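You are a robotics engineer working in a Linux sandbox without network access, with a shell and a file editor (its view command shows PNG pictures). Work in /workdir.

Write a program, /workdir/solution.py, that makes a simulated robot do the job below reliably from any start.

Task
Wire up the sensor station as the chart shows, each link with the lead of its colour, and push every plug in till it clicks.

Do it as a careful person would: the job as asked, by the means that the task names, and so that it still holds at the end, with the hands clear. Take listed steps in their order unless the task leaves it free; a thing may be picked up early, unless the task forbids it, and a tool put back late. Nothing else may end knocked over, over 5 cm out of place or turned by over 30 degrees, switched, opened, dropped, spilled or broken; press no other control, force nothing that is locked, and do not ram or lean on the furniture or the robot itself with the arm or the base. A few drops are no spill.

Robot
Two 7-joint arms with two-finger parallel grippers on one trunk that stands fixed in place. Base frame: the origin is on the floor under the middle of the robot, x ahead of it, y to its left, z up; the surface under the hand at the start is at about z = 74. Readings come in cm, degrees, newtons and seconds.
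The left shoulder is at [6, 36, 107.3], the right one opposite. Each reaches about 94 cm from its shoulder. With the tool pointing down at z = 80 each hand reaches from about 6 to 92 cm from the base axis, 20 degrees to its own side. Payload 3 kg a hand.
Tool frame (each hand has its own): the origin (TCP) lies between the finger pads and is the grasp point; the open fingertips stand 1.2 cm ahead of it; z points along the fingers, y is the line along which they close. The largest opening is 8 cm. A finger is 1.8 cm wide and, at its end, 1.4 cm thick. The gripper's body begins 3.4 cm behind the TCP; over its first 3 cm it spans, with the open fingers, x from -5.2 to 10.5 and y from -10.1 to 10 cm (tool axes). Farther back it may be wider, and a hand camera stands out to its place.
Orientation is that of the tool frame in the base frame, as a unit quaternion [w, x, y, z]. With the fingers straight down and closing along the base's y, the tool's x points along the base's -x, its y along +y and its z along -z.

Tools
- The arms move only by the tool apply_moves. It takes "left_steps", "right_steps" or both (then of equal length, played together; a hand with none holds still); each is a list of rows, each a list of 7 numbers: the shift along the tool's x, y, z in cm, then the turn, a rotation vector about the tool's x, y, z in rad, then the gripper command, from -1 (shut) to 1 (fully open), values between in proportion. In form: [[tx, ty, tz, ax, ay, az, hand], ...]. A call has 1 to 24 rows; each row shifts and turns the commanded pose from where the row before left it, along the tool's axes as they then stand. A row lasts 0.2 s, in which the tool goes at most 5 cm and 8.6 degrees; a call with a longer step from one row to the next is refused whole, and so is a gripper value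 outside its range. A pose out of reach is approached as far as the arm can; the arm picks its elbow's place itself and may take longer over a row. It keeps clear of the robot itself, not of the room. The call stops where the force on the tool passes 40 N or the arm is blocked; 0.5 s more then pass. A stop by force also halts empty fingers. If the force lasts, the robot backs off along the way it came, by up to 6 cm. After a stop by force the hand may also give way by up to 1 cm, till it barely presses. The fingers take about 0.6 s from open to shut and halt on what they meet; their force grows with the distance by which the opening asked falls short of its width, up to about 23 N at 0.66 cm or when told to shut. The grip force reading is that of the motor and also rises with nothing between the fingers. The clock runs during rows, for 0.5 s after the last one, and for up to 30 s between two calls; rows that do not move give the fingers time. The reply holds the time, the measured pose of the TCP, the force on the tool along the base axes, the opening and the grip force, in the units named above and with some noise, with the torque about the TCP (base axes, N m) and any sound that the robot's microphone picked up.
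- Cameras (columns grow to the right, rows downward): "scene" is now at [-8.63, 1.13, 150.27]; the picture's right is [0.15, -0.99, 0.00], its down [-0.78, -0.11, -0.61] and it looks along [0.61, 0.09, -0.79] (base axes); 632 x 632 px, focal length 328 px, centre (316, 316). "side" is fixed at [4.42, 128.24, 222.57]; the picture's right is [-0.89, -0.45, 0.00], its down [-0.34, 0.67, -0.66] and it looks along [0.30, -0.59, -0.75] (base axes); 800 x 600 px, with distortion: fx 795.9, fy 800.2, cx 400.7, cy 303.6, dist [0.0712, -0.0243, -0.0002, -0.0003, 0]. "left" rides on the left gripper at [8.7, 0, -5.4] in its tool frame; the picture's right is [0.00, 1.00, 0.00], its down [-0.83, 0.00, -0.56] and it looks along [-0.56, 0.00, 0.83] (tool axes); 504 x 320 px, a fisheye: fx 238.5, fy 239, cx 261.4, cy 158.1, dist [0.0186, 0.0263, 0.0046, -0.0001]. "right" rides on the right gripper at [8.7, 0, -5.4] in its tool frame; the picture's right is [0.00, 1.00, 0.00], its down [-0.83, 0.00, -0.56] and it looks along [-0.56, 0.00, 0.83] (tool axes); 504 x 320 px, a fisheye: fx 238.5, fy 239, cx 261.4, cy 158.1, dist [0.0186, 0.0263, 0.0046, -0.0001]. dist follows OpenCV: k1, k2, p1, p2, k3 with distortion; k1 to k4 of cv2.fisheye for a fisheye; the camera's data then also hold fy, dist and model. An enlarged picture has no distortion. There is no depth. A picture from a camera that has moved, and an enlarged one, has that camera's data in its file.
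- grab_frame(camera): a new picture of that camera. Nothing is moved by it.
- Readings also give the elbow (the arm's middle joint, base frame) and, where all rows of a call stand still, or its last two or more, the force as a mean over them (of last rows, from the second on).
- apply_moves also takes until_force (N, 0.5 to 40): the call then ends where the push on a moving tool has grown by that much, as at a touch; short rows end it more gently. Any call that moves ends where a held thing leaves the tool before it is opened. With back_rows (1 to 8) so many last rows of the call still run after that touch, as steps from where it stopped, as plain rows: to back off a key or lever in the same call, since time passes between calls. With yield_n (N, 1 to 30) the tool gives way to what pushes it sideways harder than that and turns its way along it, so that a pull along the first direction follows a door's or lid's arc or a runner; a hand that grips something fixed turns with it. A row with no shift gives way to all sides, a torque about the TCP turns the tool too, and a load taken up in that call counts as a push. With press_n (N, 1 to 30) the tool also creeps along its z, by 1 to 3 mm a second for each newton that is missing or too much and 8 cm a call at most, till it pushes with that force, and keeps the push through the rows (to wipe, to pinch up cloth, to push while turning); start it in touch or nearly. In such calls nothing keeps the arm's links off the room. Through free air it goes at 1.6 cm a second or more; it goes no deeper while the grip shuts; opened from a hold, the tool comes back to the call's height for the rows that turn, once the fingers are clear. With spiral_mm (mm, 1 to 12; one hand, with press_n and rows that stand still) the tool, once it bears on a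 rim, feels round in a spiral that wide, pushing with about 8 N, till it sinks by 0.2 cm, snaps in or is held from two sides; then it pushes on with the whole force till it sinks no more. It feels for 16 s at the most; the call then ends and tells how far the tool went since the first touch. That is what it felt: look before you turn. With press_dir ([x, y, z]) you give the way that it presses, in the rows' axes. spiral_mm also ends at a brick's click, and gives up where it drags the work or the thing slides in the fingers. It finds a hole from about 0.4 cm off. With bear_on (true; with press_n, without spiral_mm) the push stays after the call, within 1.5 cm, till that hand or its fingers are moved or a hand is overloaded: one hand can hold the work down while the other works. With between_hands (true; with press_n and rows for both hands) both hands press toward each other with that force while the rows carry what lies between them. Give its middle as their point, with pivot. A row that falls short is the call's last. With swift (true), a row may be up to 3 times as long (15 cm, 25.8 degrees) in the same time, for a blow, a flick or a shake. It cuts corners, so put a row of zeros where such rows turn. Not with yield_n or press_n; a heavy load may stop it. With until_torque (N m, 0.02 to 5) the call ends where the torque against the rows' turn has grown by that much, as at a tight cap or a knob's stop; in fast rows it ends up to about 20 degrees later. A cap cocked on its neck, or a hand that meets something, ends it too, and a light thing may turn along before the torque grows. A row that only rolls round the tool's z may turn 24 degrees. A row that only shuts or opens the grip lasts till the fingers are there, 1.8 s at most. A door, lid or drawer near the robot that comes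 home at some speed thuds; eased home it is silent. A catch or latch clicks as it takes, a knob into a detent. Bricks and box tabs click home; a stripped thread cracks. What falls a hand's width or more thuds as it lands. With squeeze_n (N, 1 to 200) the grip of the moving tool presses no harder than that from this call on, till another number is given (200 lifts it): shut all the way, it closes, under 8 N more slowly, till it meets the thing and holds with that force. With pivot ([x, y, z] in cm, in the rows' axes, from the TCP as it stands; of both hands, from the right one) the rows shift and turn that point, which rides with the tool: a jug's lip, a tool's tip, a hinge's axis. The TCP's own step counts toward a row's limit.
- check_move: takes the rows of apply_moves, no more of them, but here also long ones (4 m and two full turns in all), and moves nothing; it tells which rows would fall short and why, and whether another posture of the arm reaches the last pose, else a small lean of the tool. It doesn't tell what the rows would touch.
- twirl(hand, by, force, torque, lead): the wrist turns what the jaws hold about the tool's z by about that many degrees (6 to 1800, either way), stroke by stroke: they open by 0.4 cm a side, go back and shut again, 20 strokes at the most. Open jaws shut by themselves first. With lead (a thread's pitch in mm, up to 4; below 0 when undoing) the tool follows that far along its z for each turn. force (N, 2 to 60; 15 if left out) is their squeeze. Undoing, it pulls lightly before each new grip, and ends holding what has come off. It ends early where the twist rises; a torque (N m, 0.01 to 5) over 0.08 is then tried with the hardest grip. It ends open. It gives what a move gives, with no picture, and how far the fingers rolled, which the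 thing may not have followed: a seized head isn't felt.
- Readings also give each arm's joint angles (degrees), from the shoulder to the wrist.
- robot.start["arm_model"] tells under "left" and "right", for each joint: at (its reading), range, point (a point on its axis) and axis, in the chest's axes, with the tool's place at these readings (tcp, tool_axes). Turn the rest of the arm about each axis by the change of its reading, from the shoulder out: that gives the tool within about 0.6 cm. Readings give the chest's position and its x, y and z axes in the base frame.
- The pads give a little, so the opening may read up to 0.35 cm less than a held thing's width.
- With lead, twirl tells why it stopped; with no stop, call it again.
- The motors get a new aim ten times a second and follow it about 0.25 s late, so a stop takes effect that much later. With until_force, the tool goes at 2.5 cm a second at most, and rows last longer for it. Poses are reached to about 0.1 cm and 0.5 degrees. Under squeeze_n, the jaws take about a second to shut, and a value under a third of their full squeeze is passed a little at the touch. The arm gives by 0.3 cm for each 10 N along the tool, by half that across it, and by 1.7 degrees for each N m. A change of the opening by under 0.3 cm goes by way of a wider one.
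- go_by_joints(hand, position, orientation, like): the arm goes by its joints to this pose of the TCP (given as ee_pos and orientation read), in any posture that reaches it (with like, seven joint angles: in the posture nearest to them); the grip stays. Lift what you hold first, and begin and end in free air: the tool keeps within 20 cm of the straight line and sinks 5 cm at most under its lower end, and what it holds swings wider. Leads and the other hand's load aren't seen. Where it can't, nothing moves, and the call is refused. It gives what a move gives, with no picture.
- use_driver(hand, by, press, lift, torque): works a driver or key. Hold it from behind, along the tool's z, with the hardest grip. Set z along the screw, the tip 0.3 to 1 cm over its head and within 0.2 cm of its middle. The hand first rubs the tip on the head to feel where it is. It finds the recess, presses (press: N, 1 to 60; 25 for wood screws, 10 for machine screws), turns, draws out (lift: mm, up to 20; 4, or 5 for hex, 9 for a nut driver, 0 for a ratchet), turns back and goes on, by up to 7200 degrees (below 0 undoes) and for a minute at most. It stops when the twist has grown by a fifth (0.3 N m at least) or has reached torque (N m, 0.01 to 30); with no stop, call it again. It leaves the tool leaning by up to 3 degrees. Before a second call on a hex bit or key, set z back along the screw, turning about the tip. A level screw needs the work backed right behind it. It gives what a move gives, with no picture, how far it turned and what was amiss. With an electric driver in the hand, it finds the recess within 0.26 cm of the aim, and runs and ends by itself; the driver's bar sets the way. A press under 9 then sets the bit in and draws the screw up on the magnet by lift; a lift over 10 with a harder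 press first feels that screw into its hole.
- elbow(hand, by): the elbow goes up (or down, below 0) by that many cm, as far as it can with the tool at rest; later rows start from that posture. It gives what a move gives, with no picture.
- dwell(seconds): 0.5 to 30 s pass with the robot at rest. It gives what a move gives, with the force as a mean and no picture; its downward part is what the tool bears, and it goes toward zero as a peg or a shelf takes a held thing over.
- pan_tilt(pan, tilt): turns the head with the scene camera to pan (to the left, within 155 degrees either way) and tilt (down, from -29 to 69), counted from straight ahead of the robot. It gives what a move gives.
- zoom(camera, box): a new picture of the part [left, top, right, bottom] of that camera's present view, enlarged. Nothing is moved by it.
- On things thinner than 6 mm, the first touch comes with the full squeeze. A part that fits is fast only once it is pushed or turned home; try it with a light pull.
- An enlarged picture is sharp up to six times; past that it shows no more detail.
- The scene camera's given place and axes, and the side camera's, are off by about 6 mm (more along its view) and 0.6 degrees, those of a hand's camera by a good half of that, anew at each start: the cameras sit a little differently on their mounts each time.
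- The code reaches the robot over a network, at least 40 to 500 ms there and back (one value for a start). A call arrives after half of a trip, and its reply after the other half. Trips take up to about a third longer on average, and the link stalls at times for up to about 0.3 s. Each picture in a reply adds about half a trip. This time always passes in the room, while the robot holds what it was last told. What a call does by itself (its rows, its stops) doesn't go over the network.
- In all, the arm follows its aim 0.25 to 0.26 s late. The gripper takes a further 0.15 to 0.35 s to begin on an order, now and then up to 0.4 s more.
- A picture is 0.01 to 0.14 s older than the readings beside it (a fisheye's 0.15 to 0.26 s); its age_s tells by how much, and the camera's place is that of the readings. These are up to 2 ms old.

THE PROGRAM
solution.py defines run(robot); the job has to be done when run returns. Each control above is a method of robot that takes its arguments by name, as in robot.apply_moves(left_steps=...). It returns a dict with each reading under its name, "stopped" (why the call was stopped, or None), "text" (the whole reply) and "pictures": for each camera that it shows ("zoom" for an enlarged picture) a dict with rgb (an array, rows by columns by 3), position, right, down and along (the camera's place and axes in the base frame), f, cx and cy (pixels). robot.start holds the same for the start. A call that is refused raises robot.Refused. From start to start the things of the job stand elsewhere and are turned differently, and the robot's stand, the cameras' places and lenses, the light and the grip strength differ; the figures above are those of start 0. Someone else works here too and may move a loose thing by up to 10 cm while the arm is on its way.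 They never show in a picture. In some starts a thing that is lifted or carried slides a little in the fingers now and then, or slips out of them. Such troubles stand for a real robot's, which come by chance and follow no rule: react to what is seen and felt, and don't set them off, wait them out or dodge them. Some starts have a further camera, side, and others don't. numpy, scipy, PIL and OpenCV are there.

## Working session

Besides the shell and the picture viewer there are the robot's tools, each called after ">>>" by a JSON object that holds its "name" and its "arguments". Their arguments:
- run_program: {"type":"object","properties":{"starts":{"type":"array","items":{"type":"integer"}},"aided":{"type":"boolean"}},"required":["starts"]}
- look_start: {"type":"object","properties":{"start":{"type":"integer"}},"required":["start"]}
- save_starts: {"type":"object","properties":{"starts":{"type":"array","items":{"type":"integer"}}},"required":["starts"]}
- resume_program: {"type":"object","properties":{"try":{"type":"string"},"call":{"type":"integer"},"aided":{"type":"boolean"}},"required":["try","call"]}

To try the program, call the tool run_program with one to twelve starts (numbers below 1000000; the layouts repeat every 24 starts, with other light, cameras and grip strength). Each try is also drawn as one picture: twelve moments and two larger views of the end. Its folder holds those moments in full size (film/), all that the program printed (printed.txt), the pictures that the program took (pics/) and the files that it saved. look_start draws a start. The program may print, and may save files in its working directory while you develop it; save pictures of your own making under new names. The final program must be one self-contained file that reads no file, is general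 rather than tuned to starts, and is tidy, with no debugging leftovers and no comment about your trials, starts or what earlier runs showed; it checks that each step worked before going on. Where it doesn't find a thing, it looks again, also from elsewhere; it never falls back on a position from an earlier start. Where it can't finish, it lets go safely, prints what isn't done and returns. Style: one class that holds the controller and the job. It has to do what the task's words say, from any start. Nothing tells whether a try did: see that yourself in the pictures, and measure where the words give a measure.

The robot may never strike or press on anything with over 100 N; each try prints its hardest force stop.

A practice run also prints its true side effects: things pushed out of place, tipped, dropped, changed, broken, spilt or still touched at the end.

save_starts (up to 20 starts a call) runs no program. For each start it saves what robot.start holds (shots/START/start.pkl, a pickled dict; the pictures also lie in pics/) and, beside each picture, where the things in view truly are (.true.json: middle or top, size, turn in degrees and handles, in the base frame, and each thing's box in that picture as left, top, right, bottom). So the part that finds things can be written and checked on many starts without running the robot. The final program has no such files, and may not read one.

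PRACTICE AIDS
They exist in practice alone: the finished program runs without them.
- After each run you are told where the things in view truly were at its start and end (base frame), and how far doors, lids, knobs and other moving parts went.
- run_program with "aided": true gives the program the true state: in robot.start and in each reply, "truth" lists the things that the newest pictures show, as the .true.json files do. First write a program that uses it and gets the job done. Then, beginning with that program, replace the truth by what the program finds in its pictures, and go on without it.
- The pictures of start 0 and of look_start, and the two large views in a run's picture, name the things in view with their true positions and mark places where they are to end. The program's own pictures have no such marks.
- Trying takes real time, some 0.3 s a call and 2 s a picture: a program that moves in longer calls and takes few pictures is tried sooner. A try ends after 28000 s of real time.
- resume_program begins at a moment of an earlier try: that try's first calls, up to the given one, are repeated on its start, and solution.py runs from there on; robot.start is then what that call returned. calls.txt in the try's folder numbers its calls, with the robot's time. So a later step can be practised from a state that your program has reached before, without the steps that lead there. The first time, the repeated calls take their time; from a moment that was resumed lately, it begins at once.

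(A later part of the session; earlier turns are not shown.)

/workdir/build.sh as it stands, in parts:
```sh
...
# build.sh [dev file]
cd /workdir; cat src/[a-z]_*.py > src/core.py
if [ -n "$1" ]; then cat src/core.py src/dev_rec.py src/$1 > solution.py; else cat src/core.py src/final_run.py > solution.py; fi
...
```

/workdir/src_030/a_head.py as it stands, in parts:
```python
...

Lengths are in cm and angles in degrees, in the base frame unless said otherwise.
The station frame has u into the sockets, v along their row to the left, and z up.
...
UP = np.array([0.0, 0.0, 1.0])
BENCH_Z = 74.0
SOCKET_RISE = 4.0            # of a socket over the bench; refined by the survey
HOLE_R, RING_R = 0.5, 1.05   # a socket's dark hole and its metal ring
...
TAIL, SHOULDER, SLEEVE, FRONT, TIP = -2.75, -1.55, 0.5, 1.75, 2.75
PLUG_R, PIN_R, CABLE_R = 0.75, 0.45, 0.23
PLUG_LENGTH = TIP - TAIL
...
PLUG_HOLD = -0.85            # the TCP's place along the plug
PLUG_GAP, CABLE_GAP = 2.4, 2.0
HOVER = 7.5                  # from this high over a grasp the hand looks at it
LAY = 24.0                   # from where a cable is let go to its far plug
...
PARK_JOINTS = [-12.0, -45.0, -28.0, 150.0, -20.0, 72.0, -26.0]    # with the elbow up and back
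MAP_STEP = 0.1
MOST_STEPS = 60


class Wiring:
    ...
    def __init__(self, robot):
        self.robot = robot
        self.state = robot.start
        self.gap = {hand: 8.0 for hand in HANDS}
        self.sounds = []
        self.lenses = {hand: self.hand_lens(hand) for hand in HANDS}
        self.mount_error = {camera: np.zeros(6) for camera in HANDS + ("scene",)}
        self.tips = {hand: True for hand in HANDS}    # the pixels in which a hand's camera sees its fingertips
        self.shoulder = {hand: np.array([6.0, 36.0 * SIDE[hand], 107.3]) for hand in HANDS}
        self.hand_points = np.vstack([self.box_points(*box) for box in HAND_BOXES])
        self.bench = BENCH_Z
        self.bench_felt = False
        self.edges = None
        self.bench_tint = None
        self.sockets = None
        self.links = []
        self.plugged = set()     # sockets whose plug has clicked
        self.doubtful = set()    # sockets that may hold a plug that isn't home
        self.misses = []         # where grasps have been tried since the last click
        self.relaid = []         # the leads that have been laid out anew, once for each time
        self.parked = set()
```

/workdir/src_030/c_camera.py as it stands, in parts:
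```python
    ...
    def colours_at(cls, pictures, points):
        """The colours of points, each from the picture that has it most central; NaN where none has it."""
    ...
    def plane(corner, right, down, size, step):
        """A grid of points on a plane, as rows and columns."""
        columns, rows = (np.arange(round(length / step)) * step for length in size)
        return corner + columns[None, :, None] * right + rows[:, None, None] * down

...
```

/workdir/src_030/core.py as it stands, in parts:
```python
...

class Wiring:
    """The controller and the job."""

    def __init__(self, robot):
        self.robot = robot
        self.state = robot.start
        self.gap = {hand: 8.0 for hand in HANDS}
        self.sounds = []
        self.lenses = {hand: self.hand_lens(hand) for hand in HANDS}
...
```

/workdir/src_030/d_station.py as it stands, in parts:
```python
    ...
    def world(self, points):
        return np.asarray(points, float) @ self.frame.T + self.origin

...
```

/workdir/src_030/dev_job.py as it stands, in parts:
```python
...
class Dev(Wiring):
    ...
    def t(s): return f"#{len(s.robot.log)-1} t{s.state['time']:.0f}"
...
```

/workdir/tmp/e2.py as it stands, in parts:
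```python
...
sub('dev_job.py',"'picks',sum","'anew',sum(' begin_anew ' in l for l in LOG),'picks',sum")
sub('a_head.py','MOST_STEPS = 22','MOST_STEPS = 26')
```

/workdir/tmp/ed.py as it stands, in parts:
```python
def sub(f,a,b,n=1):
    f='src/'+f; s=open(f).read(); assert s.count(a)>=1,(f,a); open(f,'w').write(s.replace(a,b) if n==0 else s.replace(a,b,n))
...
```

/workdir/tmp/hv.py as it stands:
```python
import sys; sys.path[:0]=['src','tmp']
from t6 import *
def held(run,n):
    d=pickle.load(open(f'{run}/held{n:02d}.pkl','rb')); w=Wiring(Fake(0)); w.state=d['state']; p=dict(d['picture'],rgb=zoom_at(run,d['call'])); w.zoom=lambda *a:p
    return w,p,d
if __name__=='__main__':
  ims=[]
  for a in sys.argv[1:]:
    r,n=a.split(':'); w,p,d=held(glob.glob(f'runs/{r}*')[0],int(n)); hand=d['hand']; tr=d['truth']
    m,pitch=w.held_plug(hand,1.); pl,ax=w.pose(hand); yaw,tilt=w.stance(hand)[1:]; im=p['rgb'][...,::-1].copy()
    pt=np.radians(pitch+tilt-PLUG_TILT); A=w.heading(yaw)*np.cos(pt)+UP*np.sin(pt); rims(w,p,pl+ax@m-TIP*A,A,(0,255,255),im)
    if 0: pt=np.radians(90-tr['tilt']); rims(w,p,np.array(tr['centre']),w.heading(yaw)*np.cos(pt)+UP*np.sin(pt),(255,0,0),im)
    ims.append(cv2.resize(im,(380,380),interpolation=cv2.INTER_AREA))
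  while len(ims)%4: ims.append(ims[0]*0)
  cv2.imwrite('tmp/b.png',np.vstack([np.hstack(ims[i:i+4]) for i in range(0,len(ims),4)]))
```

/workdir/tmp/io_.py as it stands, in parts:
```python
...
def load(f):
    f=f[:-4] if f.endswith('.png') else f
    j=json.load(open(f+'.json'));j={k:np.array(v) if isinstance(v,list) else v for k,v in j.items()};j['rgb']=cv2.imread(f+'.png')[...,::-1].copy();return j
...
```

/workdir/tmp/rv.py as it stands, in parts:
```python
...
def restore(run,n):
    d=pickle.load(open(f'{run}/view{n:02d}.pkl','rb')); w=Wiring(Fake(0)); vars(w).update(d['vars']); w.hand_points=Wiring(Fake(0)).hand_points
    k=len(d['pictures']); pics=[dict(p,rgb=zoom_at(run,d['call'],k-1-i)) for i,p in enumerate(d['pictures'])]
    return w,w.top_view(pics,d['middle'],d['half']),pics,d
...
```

```bash
cd /workdir && sed -n '/^#246 /,$p' runs/030_start201/steps.txt | cut -c1-170 | head -32; sed -n '/^#311 /,/^#3[4-9]/p' runs/030_start195/steps.txt | cut -c1-170; cat > tmp/pr.py <<'E'
import pickle,numpy as np,sys,glob
r,a,b=sys.argv[1],int(sys.argv[2]),int(sys.argv[3])
L=pickle.load(open(glob.glob(f'/workdir/runs/{r}/log.pkl')[0],'rb'))
for i in range(a,b):
    n,kw,x=L[i]
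    if 'press_n' in kw:
        h='left' if 'left_steps' in kw else 'right'; T=x['truth']; T=T['things'] if isinstance(T,dict) else T
        p=min((t for t in T if t['name'].endswith('plug')),key=lambda t:np.linalg.norm(np.subtract(t['centre'],x[h+'_ee_pos'])))
        print(i,x[h+'_force'],p['centre'],p['tilt'],p['yaw'],(x['stopped'] or '')[30:90])
E
python3 tmp/pr.py 030_start201 246 320; python3 tmp/pr.py 030_start195 311 345; python3 tmp/hv.py 030_start201:6 030_start201:7 030_start201:8 030_start195:7
```

```text
#246 t594 v17 plug_in V 1 left ([72.8 51.0 74.8] 14.66 0.99) None
   #256 t610 grasp ([72.1 50.7 75.5] 14.16 17.00) -> True at ([72.1 50.7 75.5] 13.95 16.93) w 1.38
   #261 t644 hang_and_lay (([83.1 61.1 128.5] 0.34 45.00) ([83.1 61.1 123.5] 0.34 45.00) ([61.4 25.6 77.4] 0.34 17.00)) None -> True at ([61.2 25.9 77.4] 0.13 16.44) w 1.
   held 7 [ 3.59  0.   -0.69] (3.00) true (array([ 1.01,  0.05, -0.67]), 104, -93.0)
   #267 t662 press 15.00 -> False at ([65.9 25.5 78.3] 0.11 12.17) w 1.38
   #268 t663 press 20.00 -> False at ([66.0 25.5 78.2] 0.23 11.82) w 1.38
   held 8 [ 3.6   0.   -0.92] (0.00) true (array([ 0.95, -0.02, -0.64]), 105, -93.0)
   #274 t686 press 15.00 -> False at ([65.5 25.6 78.3] 0.08 16.68) w 1.38
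   held 9 [ 3.56  0.   -0.43] (-7.50) true (array([ 0.96, -0.04, -0.62]), 106, -93.0)
   #279 t708 press 15.00 -> False at ([66.0 25.6 77.0] 0.36 24.13) w 1.4
   #280 t710 press 20.00 -> False at ([66.1 25.6 76.8] 0.25 23.90) w 1.39
   hook #288 t722 9 -> 0 [0.0, 0.0] []
   #288 t722 put_down  -> None at ([57.3 27.5 83.9] 0.21 17.25) w 2.4
   joints #290 t726 [-12.8, -44.6, -27.3, 149.9, -19.9, 72.4, -26.9] [29.99, 59.94, 110.01] None
#293 t731 v19 plug_in V 1 left ([73.3 55.9 74.8] 41.70 1.00) None
   #302 t745 grasp ([72.8 55.2 75.5] 40.93 17.00) -> True at ([72.8 55.2 75.6] 41.23 16.93) w 1.39
   #307 t779 hang_and_lay (([83.1 61.1 128.5] 0.34 45.00) ([83.1 61.1 123.5] 0.34 45.00) ([61.4 25.6 77.4] 0.34 17.00)) None -> True at ([61.1 25.7 77.5] 0.08 16.91) w 1.
   held 10 [ 3.6   0.   -0.73] (0.50) true (array([ 0.99,  0.03, -0.81]), 90, -90.0)
    #311 t782 heard: snap
   #311 t786 press 15.00 -> True at ([66.3 25.6 78.8] 0.08 15.63) w 1.39
   hook #315 t791 10 -> 0 [0.0, 0.0] []
   joints #317 t794 [-12.9, -44.5, -27.3, 149.9, -19.9, 72.2, -26.6] [30.01, 60.01, 109.98] None
#320 t796 v21 plug_in V 1 left ([66.1 65.1 74.8] 99.99 1.00) None
   #327 t810 grasp ([66.6 64.3 75.5] 101.04 17.00) -> True at ([66.6 64.2 75.5] 100.69 17.09) w 1.39
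   #330 t841 carry 5 ([68.9 25.6 78.0]) -> True at ([61.5 17.8 77.4] 0.58 16.91) w 1.39
   held 11 [ 3.59  0.   -0.6 ] (4.00) true (array([ 0.78, -0.03, -0.72]), 96, -90.0)
    #334 t844 heard: snap
   #334 t856 press 15.00 -> True at ([66.7 17.8 78.8] 0.57 11.25) w 1.39
   hook #338 t861 11 -> 0 [0.0, 0.0] []
#311 t817 v25 plug_in V 3 right ([81.9 -30.7 74.8] 12.54 1.00) None
   #320 t834 grasp ([81.3 -31.1 75.5] 12.21 17.00) -> True at ([81.3 -31.2 75.5] 12.24 16.96) w 1.39
   #324 t866 hang_and_lay (([81.5 -37.5 128.4] -0.19 45.00) ([81.5 -37.5 123.4] -0.19 45.00) ([61.4 -7.9 77.3] -0.19 17.00)) None -> True at ([61.4 -8.0 77.2] -0.26 16.91
   held 7 [ 3.56  0.   -0.15] (8.00) true (array([ 1.11, -0.01, -0.74]), 90, -90.0)
   #328 t884 press 15.00 -> False at ([65.9 -7.9 79.2] -0.59 7.80) w 1.39
   #329 t886 press 20.00 -> False at ([66.2 -7.9 79.2] -0.61 7.46) w 1.39
   held 8 [ 3.6   0.   -0.82] (0.00) true (array([ 1.16,  0.01, -0.71]), 93, -89.0)
    #335 t892 heard: snap
   #335 t896 press 15.00 -> True at ([66.2 -8.0 78.7] -0.34 16.44) w 1.39
   hook #339 t901 11 -> 0 [0.0, 0.0] []
   joints #341 t906 [-12.6, -44.6, -27.4, 149.8, -19.8, 72.4, -26.8] [30.02, -59.96, 110.05] None
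#344 t907 v27 plug_in V 3 right ([72.4 -32.6 74.8] -41.03 1.00) None
267 [0.6, 0.6, -0.9] [66.8, 25.5, 77.6] 99 -92.0 it sank and bears again, or is held from two sides; the comm
268 [-18.3, 2.0, 2.1] [66.9, 25.5, 77.5] 101 -92.0 
274 [-7.4, -3.2, -1.3] [66.4, 25.6, 77.6] 106 -93.0 
279 [-5.1, -4.3, 0.5] [66.8, 25.6, 76.6] 123 -95.0 
280 [-17.6, -5.1, -0.6] [67.0, 25.5, 76.4] 127 -95.0 
311 [-0.3, 0.0, -1.3] [67.3, 25.5, 78.0] 90 -90.0 it sank and bears again, or is held from two sides; the comm
328 [0.6, 0.9, 0.8] [66.9, -7.9, 78.3] 83 -92.0  it sank and bears again, or is held from two sides; the com
329 [-13.3, -3.0, 3.1] [67.2, -7.9, 78.3] 83 -92.0 
335 [-0.8, 0.5, -1.4] [67.3, -8.0, 78.0] 91 -90.0  it sank and bears again, or is held from two sides; the com
```

View /workdir/tmp/b.png

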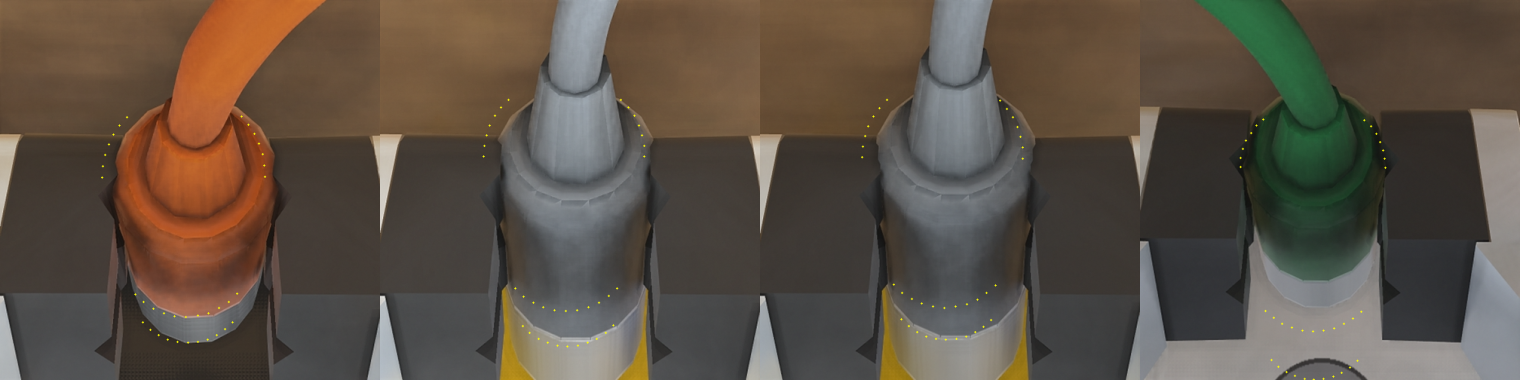

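>>> {"name": "run_program", "arguments": {"starts": [218,220,224,227,228,230,232,233,235,236,238,239], "aided": true}}

```text
start 218: the program ran to its end; ended at 1329 s after 441 calls; force stops 0; side effects: none; picture: runs/031_start218/film.png
truly, at the start (base frame, cm): orange lead middle [61.1, 67.5, 74.3]; orange plug middle [73.6, 61.7, 74.7], turned 56.0 degrees; orange plug middle [71.1, 58.0, 74.7], turned 56.0 degrees; grey lead middle [76.5, 47.1, 74.3]; grey plug middle [88.4, 54.1, 74.7], turned 111.0 degrees; grey plug middle [90.0, 49.9, 74.7], turned 111.0 degrees; purple lead middle [61.3, -9.8, 74.3]; purple plug middle [74.5, -13.6, 74.7], turned 65.0 degrees; purple plug middle [72.6, -17.6, 74.7], turned 65.0 degrees; green lead middle [77.9, -25.5, 74.3]; green plug middle [91.0, -21.2, 74.7], turned 99.0 degrees; green plug middle [91.7, -25.5, 74.7], turned 99.0 degrees
truly, at the end (base frame, cm): orange lead middle [61.9, 27.1, 75.7]; orange plug middle [72.2, 38.0, 78.1], turned 90.0 degrees; orange plug middle [72.3, 17.6, 78.0], turned 90.0 degrees; grey lead middle [60.3, 26.2, 75.5]; grey plug middle [72.3, 22.8, 78.0], turned 89.0 degrees; grey plug middle [72.3, 30.6, 78.1], turned -92.0 degrees; purple lead middle [59.9, 3.2, 76.6]; purple plug middle [72.3, -0.5, 77.9], turned -90.0 degrees; purple plug middle [72.3, 7.2, 78.0], turned -89.0 degrees; green lead middle [63.3, 3.1, 76.6]; green plug middle [72.3, -8.0, 78.0], turned -90.0 degrees; green plug middle [72.3, 12.4, 78.0], turned 91.0 degrees
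The station is wired as the chart shows; every plug has clicked.
plugged [0, 1, 2, 3, 4, 5, 6, 7] drags 4 anew 4 picks 8 presses 13 t 1326.6 real 2519

start 220: the program ran to its end; ended at 803 s after 321 calls; force stops 0; side effects: none; picture: runs/031_start220/film.png
truly, at the start (base frame, cm): orange lead middle [61.0, 59.8, 74.3]; orange plug middle [73.7, 54.5, 74.7], turned 58.0 degrees; orange plug middle [71.3, 50.8, 74.7], turned 58.0 degrees; grey lead middle [66.9, 34.4, 74.3]; grey plug middle [80.1, 38.3, 74.7], turned 97.0 degrees; grey plug middle [80.7, 33.9, 74.7], turned 97.0 degrees; purple lead middle [76.8, -28.2, 74.3]; purple plug middle [90.1, -24.7, 74.7], turned 95.0 degrees; purple plug middle [90.5, -29.1, 74.7], turned 95.0 degrees; green lead middle [64.5, -41.3, 74.3]; green plug middle [76.5, -34.6, 74.7], turned 110.0 degrees; green plug middle [78.0, -38.8, 74.7], turned 110.0 degrees
truly, at the end (base frame, cm): orange lead middle [56.5, 17.9, 77.6]; orange plug middle [67.3, 28.0, 78.0], turned 90.0 degrees; orange plug middle [67.3, 7.6, 78.1], turned -90.0 degrees; grey lead middle [55.4, 14.2, 76.2]; grey plug middle [67.3, 12.8, 78.1], turned 90.0 degrees; grey plug middle [67.3, 20.5, 78.0], turned -90.0 degrees; purple lead middle [63.4, 0.4, 77.4]; purple plug middle [67.3, -10.5, 78.0], turned -90.0 degrees; purple plug middle [67.3, -2.8, 78.0], turned 91.0 degrees; green lead middle [56.7, -7.7, 75.6]; green plug middle [67.3, 2.4, 78.0], turned 90.0 degrees; green plug middle [67.3, -18.0, 78.0], turned 90.0 degrees
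The station is wired as the chart shows; every plug has clicked.
plugged [0, 1, 2, 3, 4, 5, 6, 7] drags 2 anew 0 picks 8 presses 8 t 802.1 real 1649

start 224: the program ran to its end; ended at 850 s after 325 calls; force stops 0; side effects: none; picture: runs/031_start224/film.png
truly, at the start (base frame, cm): orange lead middle [77.5, 43.2, 74.3]; orange plug middle [91.0, 41.4, 74.7], turned 77.0 degrees; orange plug middle [90.0, 37.1, 74.7], turned 77.0 degrees; grey lead middle [53.7, 43.7, 74.2]; grey plug middle [67.4, 42.1, 74.7], turned 75.0 degrees; grey plug middle [66.2, 37.9, 74.7], turned 75.0 degrees; purple lead middle [73.7, -19.1, 74.3]; purple plug middle [87.6, -18.3, 74.7], turned 77.0 degrees; purple plug middle [86.6, -22.6, 74.7], turned 77.0 degrees; green lead middle [67.5, -29.6, 74.3]; green plug middle [80.1, -35.1, 74.7], turned 57.0 degrees; green plug middle [77.7, -38.8, 74.7], turned 57.0 degrees
truly, at the end (base frame, cm): orange lead middle [55.6, 21.6, 76.7]; orange plug middle [67.3, 12.6, 77.9], turned -93.0 degrees; orange plug middle [67.3, 33.0, 77.9], turned 125.0 degrees; grey lead middle [54.7, 22.0, 75.3]; grey plug middle [67.3, 17.8, 78.0], turned 90.0 degrees; grey plug middle [67.3, 25.5, 78.0], turned 92.0 degrees; purple lead middle [54.9, -0.6, 75.4]; purple plug middle [67.3, -5.5, 78.0], turned -90.0 degrees; purple plug middle [67.3, 2.2, 78.1], turned 90.0 degrees; green lead middle [57.1, -2.9, 77.7]; green plug middle [67.3, -13.0, 78.0], turned -90.0 degrees; green plug middle [67.3, 7.5, 78.0], turned 90.0 degrees
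The station is wired as the chart shows; every plug has clicked.
plugged [0, 1, 2, 3, 4, 5, 6, 7] drags 3 anew 0 picks 9 presses 8 t 849.1 real 1728

start 227: the program ran to its end; ended at 896 s after 341 calls; force stops 0; side effects: none; picture: runs/031_start227/film.png
truly, at the start (base frame, cm): orange lead middle [78.8, 41.1, 74.3]; orange plug middle [90.0, 42.4, 74.7], turned 118.0 degrees; orange plug middle [92.1, 38.5, 74.7], turned 118.0 degrees; grey lead middle [60.5, 40.7, 74.3]; grey plug middle [74.2, 40.1, 74.7], turned 78.0 degrees; grey plug middle [73.3, 35.8, 74.7], turned 78.0 degrees; purple lead middle [59.9, -29.2, 74.3]; purple plug middle [72.9, -24.9, 74.7], turned 99.0 degrees; purple plug middle [73.6, -29.2, 74.7], turned 99.0 degrees; green lead middle [56.6, -44.2, 74.3]; green plug middle [69.8, -40.6, 74.7], turned 96.0 degrees; green plug middle [70.3, -44.9, 74.7], turned 96.0 degrees
truly, at the end (base frame, cm): orange lead middle [57.6, 16.3, 75.5]; orange plug middle [67.3, 7.6, 78.1], turned 91.0 degrees; orange plug middle [67.3, 28.0, 78.0], turned 90.0 degrees; grey lead middle [54.6, 14.5, 76.6]; grey plug middle [67.3, 12.8, 78.0], turned 85.0 degrees; grey plug middle [67.3, 20.5, 78.0], turned -90.0 degrees; purple lead middle [55.5, -4.3, 75.9]; purple plug middle [67.3, -10.5, 78.0], turned -90.0 degrees; purple plug middle [67.3, -2.8, 78.1], turned 92.0 degrees; green lead middle [56.5, -7.6, 76.8]; green plug middle [67.3, 2.4, 78.1], turned -91.0 degrees; green plug middle [67.3, -18.0, 78.1], turned 90.0 degrees
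The station is wired as the chart shows; every plug has clicked.
plugged [0, 1, 2, 3, 4, 5, 6, 7] drags 3 anew 0 picks 8 presses 10 t 895.0 real 1740

start 228: the program ran to its end; ended at 1042 s after 411 calls; force stops 0; side effects: none; picture: runs/031_start228/film.png
truly, at the start (base frame, cm): orange lead middle [60.5, 50.4, 74.3]; orange plug middle [71.5, 58.7, 74.7], turned 118.0 degrees; orange plug middle [73.6, 54.8, 74.7], turned 118.0 degrees; grey lead middle [57.9, 35.7, 74.3]; grey plug middle [70.3, 41.6, 74.7], turned 107.0 degrees; grey plug middle [71.6, 37.4, 74.7], turned 106.0 degrees; purple lead middle [61.1, -19.2, 74.3]; purple plug middle [74.5, -22.4, 74.7], turned 67.0 degrees; purple plug middle [72.8, -26.5, 74.7], turned 67.0 degrees; green lead middle [72.5, -42.0, 74.3]; green plug middle [82.5, -32.6, 74.7], turned 124.0 degrees; green plug middle [85.0, -36.3, 74.7], turned 124.0 degrees
truly, at the end (base frame, cm): orange lead middle [56.9, 22.0, 75.9]; orange plug middle [67.3, 33.0, 78.0], turned 90.0 degrees; orange plug middle [67.3, 12.6, 78.0], turned 90.0 degrees; grey lead middle [55.1, 20.8, 76.1]; grey plug middle [67.3, 17.8, 78.0], turned 90.0 degrees; grey plug middle [67.3, 25.5, 78.0], turned -90.0 degrees; purple lead middle [58.7, 4.7, 76.5]; purple plug middle [67.3, -5.5, 78.0], turned -90.0 degrees; purple plug middle [67.3, 2.3, 78.0], turned 89.0 degrees; green lead middle [56.3, -2.7, 76.4]; green plug middle [67.3, 7.4, 78.0], turned -90.0 degrees; green plug middle [67.3, -13.0, 78.0], turned 90.0 degrees
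The station is wired as the chart shows; every plug has clicked.
plugged [0, 1, 2, 3, 4, 5, 6, 7] drags 3 anew 3 picks 8 presses 11 t 1042.0 real 2203

start 230: the program ran to its end; ended at 828 s after 326 calls; force stops 0; side effects: none; picture: runs/031_start230/film.png
truly, at the start (base frame, cm): orange lead middle [63.0, 57.4, 74.3]; orange plug middle [76.5, 60.1, 74.7], turned 92.0 degrees; orange plug middle [76.6, 55.7, 74.7], turned 92.0 degrees; grey lead middle [78.9, 41.5, 74.3]; grey plug middle [92.5, 43.0, 74.7], turned 87.0 degrees; grey plug middle [92.3, 38.6, 74.7], turned 87.0 degrees; purple lead middle [78.9, -17.9, 76.0]; purple plug middle [91.3, -13.1, 74.7], turned 96.0 degrees; purple plug middle [91.8, -17.4, 74.7], turned 96.0 degrees; green lead middle [60.5, -29.1, 74.3]; green plug middle [73.1, -34.4, 74.7], turned 58.0 degrees; green plug middle [70.8, -38.2, 74.7], turned 58.0 degrees; wiring chart middle [94.1, 9.0, 95.3], turned -90.0 degrees
truly, at the end (base frame, cm): orange lead middle [56.5, 22.3, 76.6]; orange plug middle [67.3, 33.0, 78.0], turned 90.0 degrees; orange plug middle [67.3, 12.6, 78.0], turned -90.0 degrees; grey lead middle [54.5, 22.8, 76.8]; grey plug middle [67.3, 25.5, 78.0], turned -90.0 degrees; grey plug middle [67.3, 17.8, 78.0], turned -90.0 degrees; purple lead middle [55.3, 0.4, 75.6]; purple plug middle [67.3, -5.5, 78.1], turned -87.0 degrees; purple plug middle [67.3, 2.2, 78.1], turned 91.0 degrees; green lead middle [56.4, -2.6, 76.5]; green plug middle [67.3, 7.4, 78.0], turned -90.0 degrees; green plug middle [67.3, -13.0, 78.1], turned 90.0 degrees
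The station is wired as the chart shows; every plug has clicked.
plugged [0, 1, 2, 3, 4, 5, 6, 7] drags 2 anew 0 picks 8 presses 9 t 826.4 real 1634

start 232: the program ran to its end; ended at 1236 s after 415 calls; force stops 0; side effects: none; picture: runs/031_start232/film.png
truly, at the start (base frame, cm): orange lead middle [76.5, 48.5, 74.3]; orange plug middle [88.9, 54.6, 74.7], turned 109.0 degrees; orange plug middle [90.0, 50.3, 74.7], turned 103.0 degrees; grey lead middle [77.6, 39.8, 74.3]; grey plug middle [91.1, 42.5, 74.7], turned 93.0 degrees; grey plug middle [91.1, 38.0, 74.7], turned 88.0 degrees; purple lead middle [72.1, -20.0, 74.3]; purple plug middle [85.8, -19.0, 74.7], turned 85.0 degrees; purple plug middle [85.4, -23.4, 74.7], turned 85.0 degrees; green lead middle [57.9, -35.8, 74.3]; green plug middle [69.8, -29.0, 74.7], turned 110.0 degrees; green plug middle [71.4, -33.2, 74.7], turned 110.0 degrees; wiring chart middle [94.4, 10.0, 95.3], turned -90.0 degrees
truly, at the end (base frame, cm): orange lead middle [57.3, 22.8, 77.9]; orange plug middle [67.3, 12.6, 78.0], turned -92.0 degrees; orange plug middle [67.3, 33.0, 78.0], turned -90.0 degrees; grey lead middle [55.2, 20.3, 75.5]; grey plug middle [67.3, 17.8, 78.1], turned -99.0 degrees; grey plug middle [67.3, 25.5, 77.9], turned -91.0 degrees; purple lead middle [55.2, -2.8, 75.7]; purple plug middle [67.3, 2.2, 78.0], turned -90.0 degrees; purple plug middle [67.3, -5.5, 78.0], turned -90.0 degrees; green lead middle [56.3, -3.1, 76.0]; green plug middle [67.3, 7.4, 77.9], turned 86.0 degrees; green plug middle [67.3, -13.0, 78.0], turned 89.0 degrees
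The station is wired as the chart shows; every plug has clicked.
plugged [0, 1, 2, 3, 4, 5, 6, 7] drags 5 anew 2 picks 8 presses 10 t 1233.7 real 2307

start 233: the program ran to its end; ended at 844 s after 346 calls; force stops 0; side effects: none; picture: runs/031_start233/film.png
truly, at the start (base frame, cm): orange lead middle [55.0, 63.9, 74.2]; orange plug middle [69.0, 63.5, 74.7], turned 83.0 degrees; orange plug middle [67.7, 59.5, 74.7], turned 79.0 degrees; grey lead middle [57.8, 57.6, 74.3]; grey plug middle [70.6, 53.0, 74.7], turned 61.0 degrees; grey plug middle [68.6, 49.1, 74.7], turned 58.0 degrees; purple lead middle [62.3, -15.7, 74.3]; purple plug middle [74.9, -10.0, 74.7], turned 105.0 degrees; purple plug middle [76.0, -14.3, 74.7], turned 105.0 degrees; green lead middle [75.6, -32.0, 74.3]; green plug middle [86.1, -23.3, 74.7], turned 120.0 degrees; green plug middle [88.4, -27.1, 74.7], turned 120.0 degrees
truly, at the end (base frame, cm): orange lead middle [56.5, 32.5, 76.5]; orange plug middle [67.3, 43.0, 78.0], turned 90.0 degrees; orange plug middle [67.3, 22.6, 78.1], turned -89.0 degrees; grey lead middle [55.4, 29.1, 76.7]; grey plug middle [67.3, 27.8, 78.1], turned 90.0 degrees; grey plug middle [67.3, 35.5, 78.0], turned -90.0 degrees; purple lead middle [58.0, 14.4, 77.0]; purple plug middle [67.3, 4.5, 78.0], turned -90.0 degrees; purple plug middle [67.3, 12.2, 78.0], turned 89.0 degrees; green lead middle [56.5, 7.3, 76.1]; green plug middle [67.3, 17.4, 78.0], turned -91.0 degrees; green plug middle [67.2, -3.0, 78.0], turned 90.0 degrees
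The station is wired as the chart shows; every plug has clicked.
plugged [0, 1, 2, 3, 4, 5, 6, 7] drags 2 anew 1 picks 8 presses 9 t 844.0 real 1822

start 235: the program ran to its end; ended at 949 s after 339 calls; force stops 0; side effects: none; picture: runs/031_start235/film.png
truly, at the start (base frame, cm): orange lead middle [59.2, 46.5, 74.3]; orange plug middle [68.7, 56.4, 74.7], turned 127.0 degrees; orange plug middle [71.4, 52.9, 74.7], turned 127.0 degrees; grey lead middle [78.7, 40.7, 74.3]; grey plug middle [92.4, 42.3, 74.7], turned 88.0 degrees; grey plug middle [92.2, 37.9, 74.7], turned 87.0 degrees; purple lead middle [75.2, -28.1, 74.4]; purple plug middle [86.8, -20.4, 74.7], turned 112.0 degrees; purple plug middle [88.3, -24.5, 74.7], turned 118.0 degrees; green lead middle [75.6, -35.1, 74.6]; green plug middle [89.3, -34.2, 74.7], turned -85.0 degrees; green plug middle [88.3, -38.3, 74.8], turned -107.0 degrees; wiring chart middle [95.2, 10.5, 95.3], turned -90.0 degrees
truly, at the end (base frame, cm): orange lead middle [56.3, 22.7, 76.2]; orange plug middle [67.3, 33.0, 78.0], turned 90.0 degrees; orange plug middle [67.3, 12.6, 78.0], turned -91.0 degrees; grey lead middle [54.9, 21.8, 75.6]; grey plug middle [67.3, 25.5, 78.0], turned -90.0 degrees; grey plug middle [67.3, 17.8, 78.0], turned -91.0 degrees; purple lead middle [55.7, -0.3, 76.0]; purple plug middle [67.3, -5.5, 77.9], turned -89.0 degrees; purple plug middle [67.3, 2.2, 78.0], turned 90.0 degrees; green lead middle [57.0, -2.5, 76.3]; green plug middle [67.3, 7.4, 78.0], turned -90.0 degrees; green plug middle [67.3, -13.0, 78.0], turned -90.0 degrees
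The station is wired as the chart shows; every plug has clicked.
plugged [0, 1, 2, 3, 4, 5, 6, 7] drags 2 anew 2 picks 8 presses 12 t 948.3 real 1909

start 236: the program ran to its end; ended at 1015 s after 430 calls; force stops 0; side effects: none; picture: runs/031_start236/film.png
truly, at the start (base frame, cm): orange lead middle [81.7, 43.6, 74.3]; orange plug middle [92.7, 41.9, 74.7], turned 105.0 degrees; orange plug middle [93.9, 37.6, 74.7], turned 105.0 degrees; grey lead middle [64.5, 38.9, 74.3]; grey plug middle [77.8, 42.7, 74.7], turned 97.0 degrees; grey plug middle [78.3, 38.3, 74.7], turned 97.0 degrees; purple lead middle [70.4, -24.0, 74.3]; purple plug middle [83.2, -19.0, 74.7], turned 102.0 degrees; purple plug middle [84.1, -23.4, 74.7], turned 102.0 degrees; green lead middle [60.6, -37.4, 74.3]; green plug middle [73.6, -32.9, 74.7], turned 100.0 degrees; green plug middle [74.3, -37.3, 74.7], turned 100.0 degrees; wiring chart middle [95.1, 10.7, 95.3], turned -90.0 degrees
truly, at the end (base frame, cm): orange lead middle [57.7, 21.7, 76.7]; orange plug middle [67.3, 12.6, 78.0], turned 90.0 degrees; orange plug middle [67.3, 33.0, 78.0], turned -90.0 degrees; grey lead middle [54.9, 23.6, 75.3]; grey plug middle [67.3, 25.5, 78.0], turned 90.0 degrees; grey plug middle [67.3, 17.9, 78.1], turned 98.0 degrees; purple lead middle [55.2, 0.0, 76.0]; purple plug middle [67.3, -5.5, 78.0], turned -89.0 degrees; purple plug middle [67.3, 2.2, 78.0], turned 90.0 degrees; green lead middle [56.8, -2.4, 76.7]; green plug middle [67.3, 7.4, 78.0], turned 90.0 degrees; green plug middle [67.3, -13.0, 78.1], turned 91.0 degrees
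The station is wired as the chart shows; every plug has clicked.
plugged [0, 1, 2, 3, 4, 5, 6, 7] drags 5 anew 0 picks 9 presses 13 t 1014.6 real 2083

start 238: the program ran to its end; ended at 1246 s after 428 calls; force stops 0; side effects: none; picture: runs/031_start238/film.png
truly, at the start (base frame, cm): orange lead middle [75.1, 54.6, 74.3]; orange plug middle [88.7, 52.9, 74.7], turned 73.0 degrees; orange plug middle [87.4, 48.7, 74.7], turned 73.0 degrees; grey lead middle [60.9, 37.2, 74.3]; grey plug middle [72.8, 44.3, 74.7], turned 112.0 degrees; grey plug middle [74.4, 40.1, 74.7], turned 112.0 degrees; purple lead middle [67.8, -18.7, 74.3]; purple plug middle [81.6, -19.9, 74.7], turned 77.0 degrees; purple plug middle [80.5, -24.1, 74.7], turned 75.0 degrees; green lead middle [80.2, -34.7, 74.3]; green plug middle [92.7, -29.1, 74.7], turned 104.0 degrees; green plug middle [93.8, -33.4, 74.7], turned 104.0 degrees
truly, at the end (base frame, cm): orange lead middle [56.2, 23.0, 76.8]; orange plug middle [67.3, 12.6, 78.0], turned 90.0 degrees; orange plug middle [67.3, 33.0, 78.0], turned 90.0 degrees; grey lead middle [55.1, 21.9, 75.7]; grey plug middle [67.3, 17.8, 77.9], turned -88.0 degrees; grey plug middle [67.3, 25.5, 78.0], turned -90.0 degrees; purple lead middle [58.7, -7.5, 76.6]; purple plug middle [67.3, 2.2, 78.0], turned -90.0 degrees; purple plug middle [67.3, -5.5, 77.9], turned -92.0 degrees; green lead middle [56.4, -2.8, 75.9]; green plug middle [67.3, 7.4, 78.0], turned 89.0 degrees; green plug middle [67.3, -13.0, 78.1], turned 90.0 degrees
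The station is wired as the chart shows; every plug has clicked.
plugged [0, 1, 2, 3, 4, 5, 6, 7] drags 6 anew 1 picks 8 presses 12 t 1244.5 real 2516

start 239: the program ran to its end; ended at 1126 s after 397 calls; force stops 0; side effects: none; picture: runs/031_start239/film.png
truly, at the start (base frame, cm): orange lead middle [60.3, 50.2, 74.3]; orange plug middle [72.8, 44.5, 74.7], turned 57.0 degrees; orange plug middle [70.4, 40.9, 74.7], turned 57.0 degrees; grey lead middle [62.2, 32.4, 74.3]; grey plug middle [75.9, 31.9, 74.7], turned 79.0 degrees; grey plug middle [75.1, 27.6, 74.7], turned 79.0 degrees; purple lead middle [65.7, -33.9, 74.3]; purple plug middle [79.0, -30.7, 74.7], turned 94.0 degrees; purple plug middle [79.4, -35.1, 74.7], turned 94.0 degrees; green lead middle [80.1, -37.2, 74.3]; green plug middle [93.8, -36.8, 74.7], turned 56.0 degrees; green plug middle [91.4, -40.5, 74.7], turned 56.0 degrees
truly, at the end (base frame, cm): orange lead middle [61.2, 12.7, 76.5]; orange plug middle [72.3, 23.0, 78.0], turned 89.0 degrees; orange plug middle [72.3, 2.6, 78.0], turned -90.0 degrees; grey lead middle [60.1, 11.2, 75.7]; grey plug middle [72.3, 7.8, 78.0], turned 86.0 degrees; grey plug middle [72.3, 15.5, 78.0], turned -90.0 degrees; purple lead middle [67.6, -5.1, 76.7]; purple plug middle [72.4, -7.8, 78.0], turned -90.0 degrees; purple plug middle [72.4, -15.5, 78.0], turned 90.0 degrees; green lead middle [62.8, -10.6, 75.7]; green plug middle [72.4, -23.0, 78.0], turned 90.0 degrees; green plug middle [72.3, -2.6, 78.0], turned -90.0 degrees
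The station is wired as the chart shows; every plug has clicked.
plugged [0, 1, 2, 3, 4, 5, 6, 7] drags 3 anew 2 picks 8 presses 14 t 1123.6 real 2264
```

```bash
cd /workdir; python3 tmp/st.py 031 | grep -E "==|HOOK|thud|lost|down|STOP|p! p!|g!|hands|push_home|Error" | cut -c1-200; python3 tmp/st.py 031_start218 | cut -c1-60 | tr '\n' ';'
```

```text
== 031_start218
#393 v26 begin_anew V 1 <pop> lost(w1.37) P
== 031_start220
== 031_start224
== 031_start227
== 031_start228
== 031_start230
#49 v1 relay 2 R (73 -21 80 28) (84 -42 104 -75 28) (61 -28 -75 28) g0.35 HOOK 0 [0.0, 0.003] []
== 031_start232
== 031_start233
== 031_start235
#50 v1 relay 1 L (68 42 -93 28) (82 60 105 75 28) (58 46 75 28) g0.33 HOOK 0 [0.0, 0.007] []
#195 v13 PLUG 2 R (81 -39 5) g1.39 lost(w1.38) pitch7.00 p! P
== 031_start236
#123 v7 PLUG 1 L (71 58 8) g1.38 pitch-8.50 p! p! p! pitch-14.00 p! p! down
== 031_start238
#117 v7 PLUG 2 R (67 -30 -50) g1.38 p! p! p! P
== 031_start239
#181 v11 begin_anew V 2 <pop> p! p! p! p! pitch9.00 P
== 031_start218;#51 v1 relay 2 R (67 -15 -9 3) (89 -39 124 0 40) (63 -23 0 3;#73 v3 relay 1 L (82 52 37 3) (84 62 123 0 40) (64 39 0 3) g;#99 v5 PLUG 1 L (77 54 12) g1.35 P;#128 v7 begin_anew V 1 <pop> P;#149 v8 begin_anew V 1 <pop> P;#172 v9 PLUG 2 R (78 -33 3) g1.39 p! P;#200 v11 begin_anew V 2 <pop> P;#221 v12 PLUG 2 R (78 -35 -18) g1.38 P;#246 v14 relay 3 R (85 -26 3 15) (84 -37 124 0 40) (63 -14 0;#271 v16 PLUG 3 R (74 -29 -12) g1.39 pitch4.50 P;#298 v18 PLUG 3 R (79 -35 -1) g1.39 P;#320 v20 relay 0 L (62 66 0 3) (84 64 118 0 34) (64 42 0 3) ;#340 v22 PLUG 0 L (78 59 25) g1.4 P;#366 v24 PLUG 0 L (73 68 71) g1.38 P;#393 v26 begin_anew V 1 <pop> lost(w1.37) P;#414 v27 PLUG 1 L (75 60 60) g1.36 P;
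```

View /workdir/runs/031_start224/film.png

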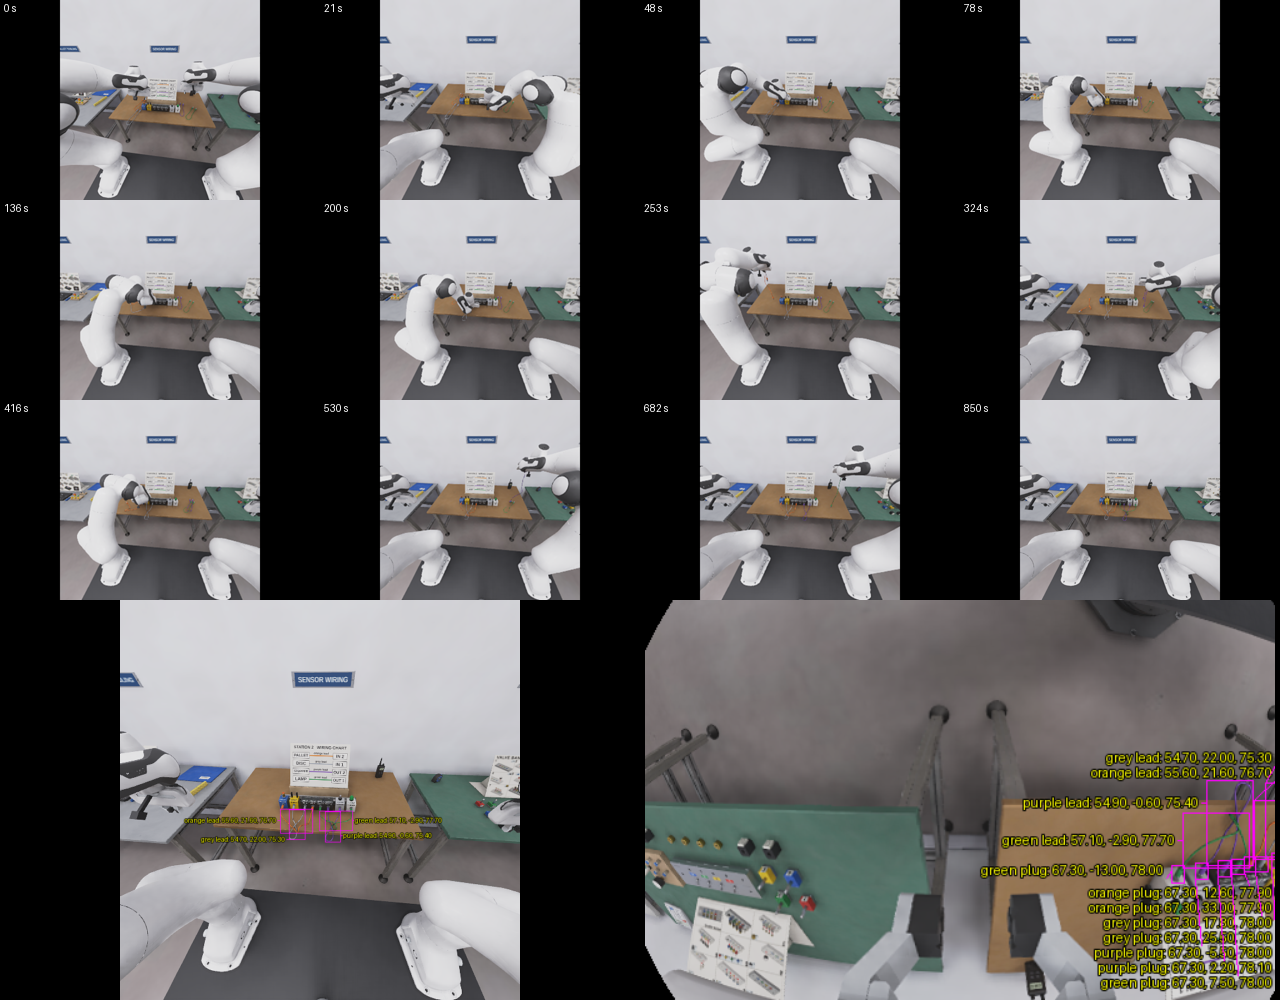

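```bash
cd /workdir && python3 - <<'E'
import sys; sys.path[:0]=['src','tmp']
from rv import *
run='runs/031_start224'; n=len(glob.glob(run+'/view*.pkl'))
w,v,pics,d=restore(run,n)
T=d['truth']; T=T['things'] if isinstance(T,dict) else T
print([t for t in T if t['name']=='orange plug'])
g=w.plane(w.world([12,30,78]),-w.across,-w.inward,(60,40),0.06)
cv2.imwrite('tmp/a.png',np.nan_to_num(w.colours_at(pics,g)).astype(np.uint8)[...,::-1])
for r,a,b in (('218',398,408),('235',203,210)):
  L=pickle.load(open(f'runs/031_start{r}/log.pkl','rb'))
  for i in range(a,b):
    k,kw,x=L[i]
    if x.get('stopped'): h='left' if 'left_steps' in kw else 'right'; print(r,i,x[h+'_ee_pos'],x[h+'_force'],x['stopped'][:120])
E
```

```text
[{'name': 'orange plug', 'centre': [67.3, 12.6, 77.9], 'size': [1.5, 1.5, 5.5], 'yaw': -93.0, 'tilt': 92, 'foot_top_z': [76.8, 79.1]}, {'name': 'orange plug', 'centre': [67.3, 33.0, 77.9], 'size': [1.5, 1.5, 5.5], 'yaw': 125.0, 'tilt': 91, 'foot_top_z': [77.1, 78.8]}]
218 400 [77.52, 53.76, 120.88] [0.0, -0.8, -3.9] stopped in row 9 (left hand): the force on the tool changed by as much as was asked; the commanded pose now lies on the 
218 405 [71.26, 30.61, 79.08] [-0.4, -1.3, -1.0] stopped in row 3 (left hand): it sank and bears again, or is held from two sides; the commanded pose is now the measured
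235 204 [74.75, -39.64, 114.88] [-0.5, -0.5, 0.1] stopped in row 22 (right hand): the force on the tool changed by as much as was asked; the commanded pose now lies on th
```

View /workdir/tmp/a.png

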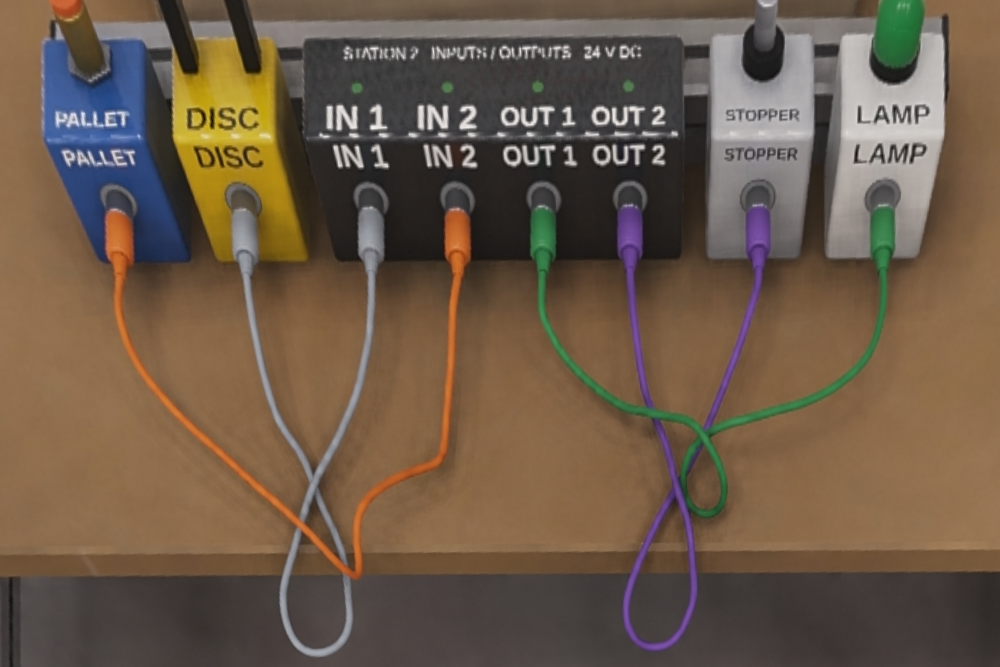

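```bash
cd /workdir && python3 - <<'E'
import sys; sys.path[:0]=['tmp']
from ed import *
import re
s=open('src/core.py').read()
for n in sorted(set(re.findall(r'\b[A-Z][A-Z_]{2,}\b',s[:s.index('class Wiring')]))):
    if len(re.findall(r'\b'+n+r'\b',s))<2: print('const',n)
for n in re.findall(r'def (\w+)',s):
    if len(re.findall(r'\b'+n+r'\b',s))<2: print('def',n)
for n in set(re.findall(r'self\.(\w+) =',s)):
    if len(re.findall(r'self\.'+n+r'\b',s))<2: print('attr',n)
E
python3 -m pyflakes src/core.py 2>&1 | head; grep -n "print(\|open(\|truth\|pickle" src/core.py; grep -n "#" src/core.py | cut -c1-150
```

```text
const PIN_R
def __init__
def work
python3.13: No module named pyflakes
1289:            print("The station is wired as the chart shows; every plug has clicked.")
1292:            print(f"Not done: {trouble}. Links of the chart not wired, counted from the top: {left or 'all'}.")
18:SOCKET_RISE = 4.0            # of a socket over the bench; refined by the survey
19:HOLE_R, RING_R = 0.5, 1.05   # a socket's dark hole and its metal ring
21:# A plug along its axis, from its middle: tail, coloured body, metal sleeve, pin.
25:LEAD_LENGTH = 57.0           # from tip to tip
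26:# Spots on and round a plug: along its axis, across the line of sight, toward the camera.
38:# The hand as boxes in the tool's axes: fingers, their roots, body, bulge, camera, wrist.
42:LEEWAY = 0.7                 # the least distance that it keeps from the station
43:FINGER = 1.4                 # its thickness
44:SKIM = 0.1                   # the fingertips stay this far over the bench
45:PLUG_RISE = 0.77             # of the TCP over the axis of a held plug
46:PLUG_TILT = 17.0             # the fingers lean this far toward the plug's tip
47:PLUG_HOLD = -0.85            # the TCP's place along the plug
49:HOVER = 7.5                  # from this high over a grasp the hand looks at it
50:LAY = 24.0                   # from where a cable is let go to its far plug
51:HANG = 51.0                  # a lead held by one plug hangs down this far
52:STAND_OFF = 7.5              # of the TCP from the sockets while it travels along them
53:PARK_JOINTS = [-12.0, -45.0, -28.0, 150.0, -20.0, 72.0, -26.0]    # with the elbow up and back
68:        self.tips = {hand: True for hand in HANDS}    # the pixels in which a hand's camera sees its fingertips
77:        self.plugged = set()     # sockets whose plug has clicked
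78:        self.doubtful = set()    # sockets that may hold a plug that isn't home
79:        self.misses = []         # where grasps have been tried since the last click
80:        self.relaid = []         # the leads that have been laid out anew, once for each time
83:    # ------------------------------------------------------------------ motion
129:        if any("pop" in sound for sound in sounds):    # some plug has left its catch
215:    # ----------------------------------------------------------------- cameras
283:            free_side = axes @ [0.68, 0.0, 0.73]    # the fingers hide what lies on the other side
321:    # ------------------------------------------------------- station and chart
334:            [[0.0, first - 3.3, bench], [6.4, last + 3.3, level + 4.0]],     # modules
335:            [[2.6, first - 1.7, bench], [5.8, last + 1.7, level + 8.5]],     # what stands on them
336:            [[6.1, first - 4.5, bench], [10.6, last + 4.5, level + 2.2]],    # rail
337:            [[10.5, first - 4.2, bench], [14.0, last + 4.2, bench + 1.0]],   # its feet
338:            [[14.3, first + 0.3, bench], [37.0, last - 0.3, level + 4.3]],   # the chart's plinth
339:            [[15.5, first + 1.0, bench], [37.0, last - 1.0, level + 31.0]],  # chart
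521:    # ------------------------------------------------------- finding the leads
723:    # ---------------------------------------------------------------- planning
948:    # ------------------------------------------------------- handling the leads
1025:            if self.width(hand) > 0.1:    # the lead is caught somewhere
1091:        level = axes @ self.tool_axes(0.0, PLUG_TILT).T    # along, across and above a plug held as it was taken
1148:            way = (ready + sweep * UP - 1.5 * self.inward, ready + sweep * UP, ready)    # sweeps a cable aside
1231:    # ----------------------------------------------------------------- the job
```

```bash
cd /workdir && python3 - <<'E'
import sys; sys.path[:0]=['tmp']
from ed import *
sub('a_head.py',"PLUG_R, PIN_R, CABLE_R = 0.75, 0.45, 0.23","PLUG_R, CABLE_R = 0.75, 0.23")
sub('a_head.py',"BENCH_Z = 74.0\n","BENCH_Z = 74.0               # roughly; it is measured from the sockets and then by touch\n")
sub('a_head.py',"# of a socket over the bench; refined by the survey","# of a socket over the bench")
sub('a_head.py',"PLUG_GAP, CABLE_GAP = 2.4, 2.0\n","PLUG_GAP, CABLE_GAP = 2.4, 2.0    # the fingers' openings before a grasp\n")
sub('a_head.py',"MAP_STEP = 0.1\nMOST_STEPS = 60\n","MAP_STEP = 0.1               # the size of a top view's cells\nMOST_STEPS = 60              # looks, each with one handling of a lead\n")
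sub('a_head.py',"FINGER = 1.4                 # its thickness","FINGER = 1.4                 # a finger's thickness")
sub('a_head.py',"        self.sockets = None\n","        self.sockets = self.solids = None\n        self.origin = self.facing = self.inward = self.across = self.frame = None\n")
sub('a_head.py','''Lengths are in cm''','''The head's camera finds the sockets and reads the chart, and the hands' cameras measure the sockets. Then each step
begins with a new look at the bench: a plug that lies free is taken and pushed into its socket till it clicks; a lead
whose plugs can't be taken where they lie is first laid out anew by its cable.

Lengths are in cm''')
E
./build.sh; awk 'length>120' solution.py; wc -l solution.py; tail -8 solution.py; rm -rf src_032; cp -r src src_032; cp solution.py solution_032.bak
```

```text
1306 solution.py
            for hand in HANDS:
                if self.gap[hand] == 0.0:
                    self.put_down(hand)
            self.park()


def run(robot):
    Wiring(robot).work()
```

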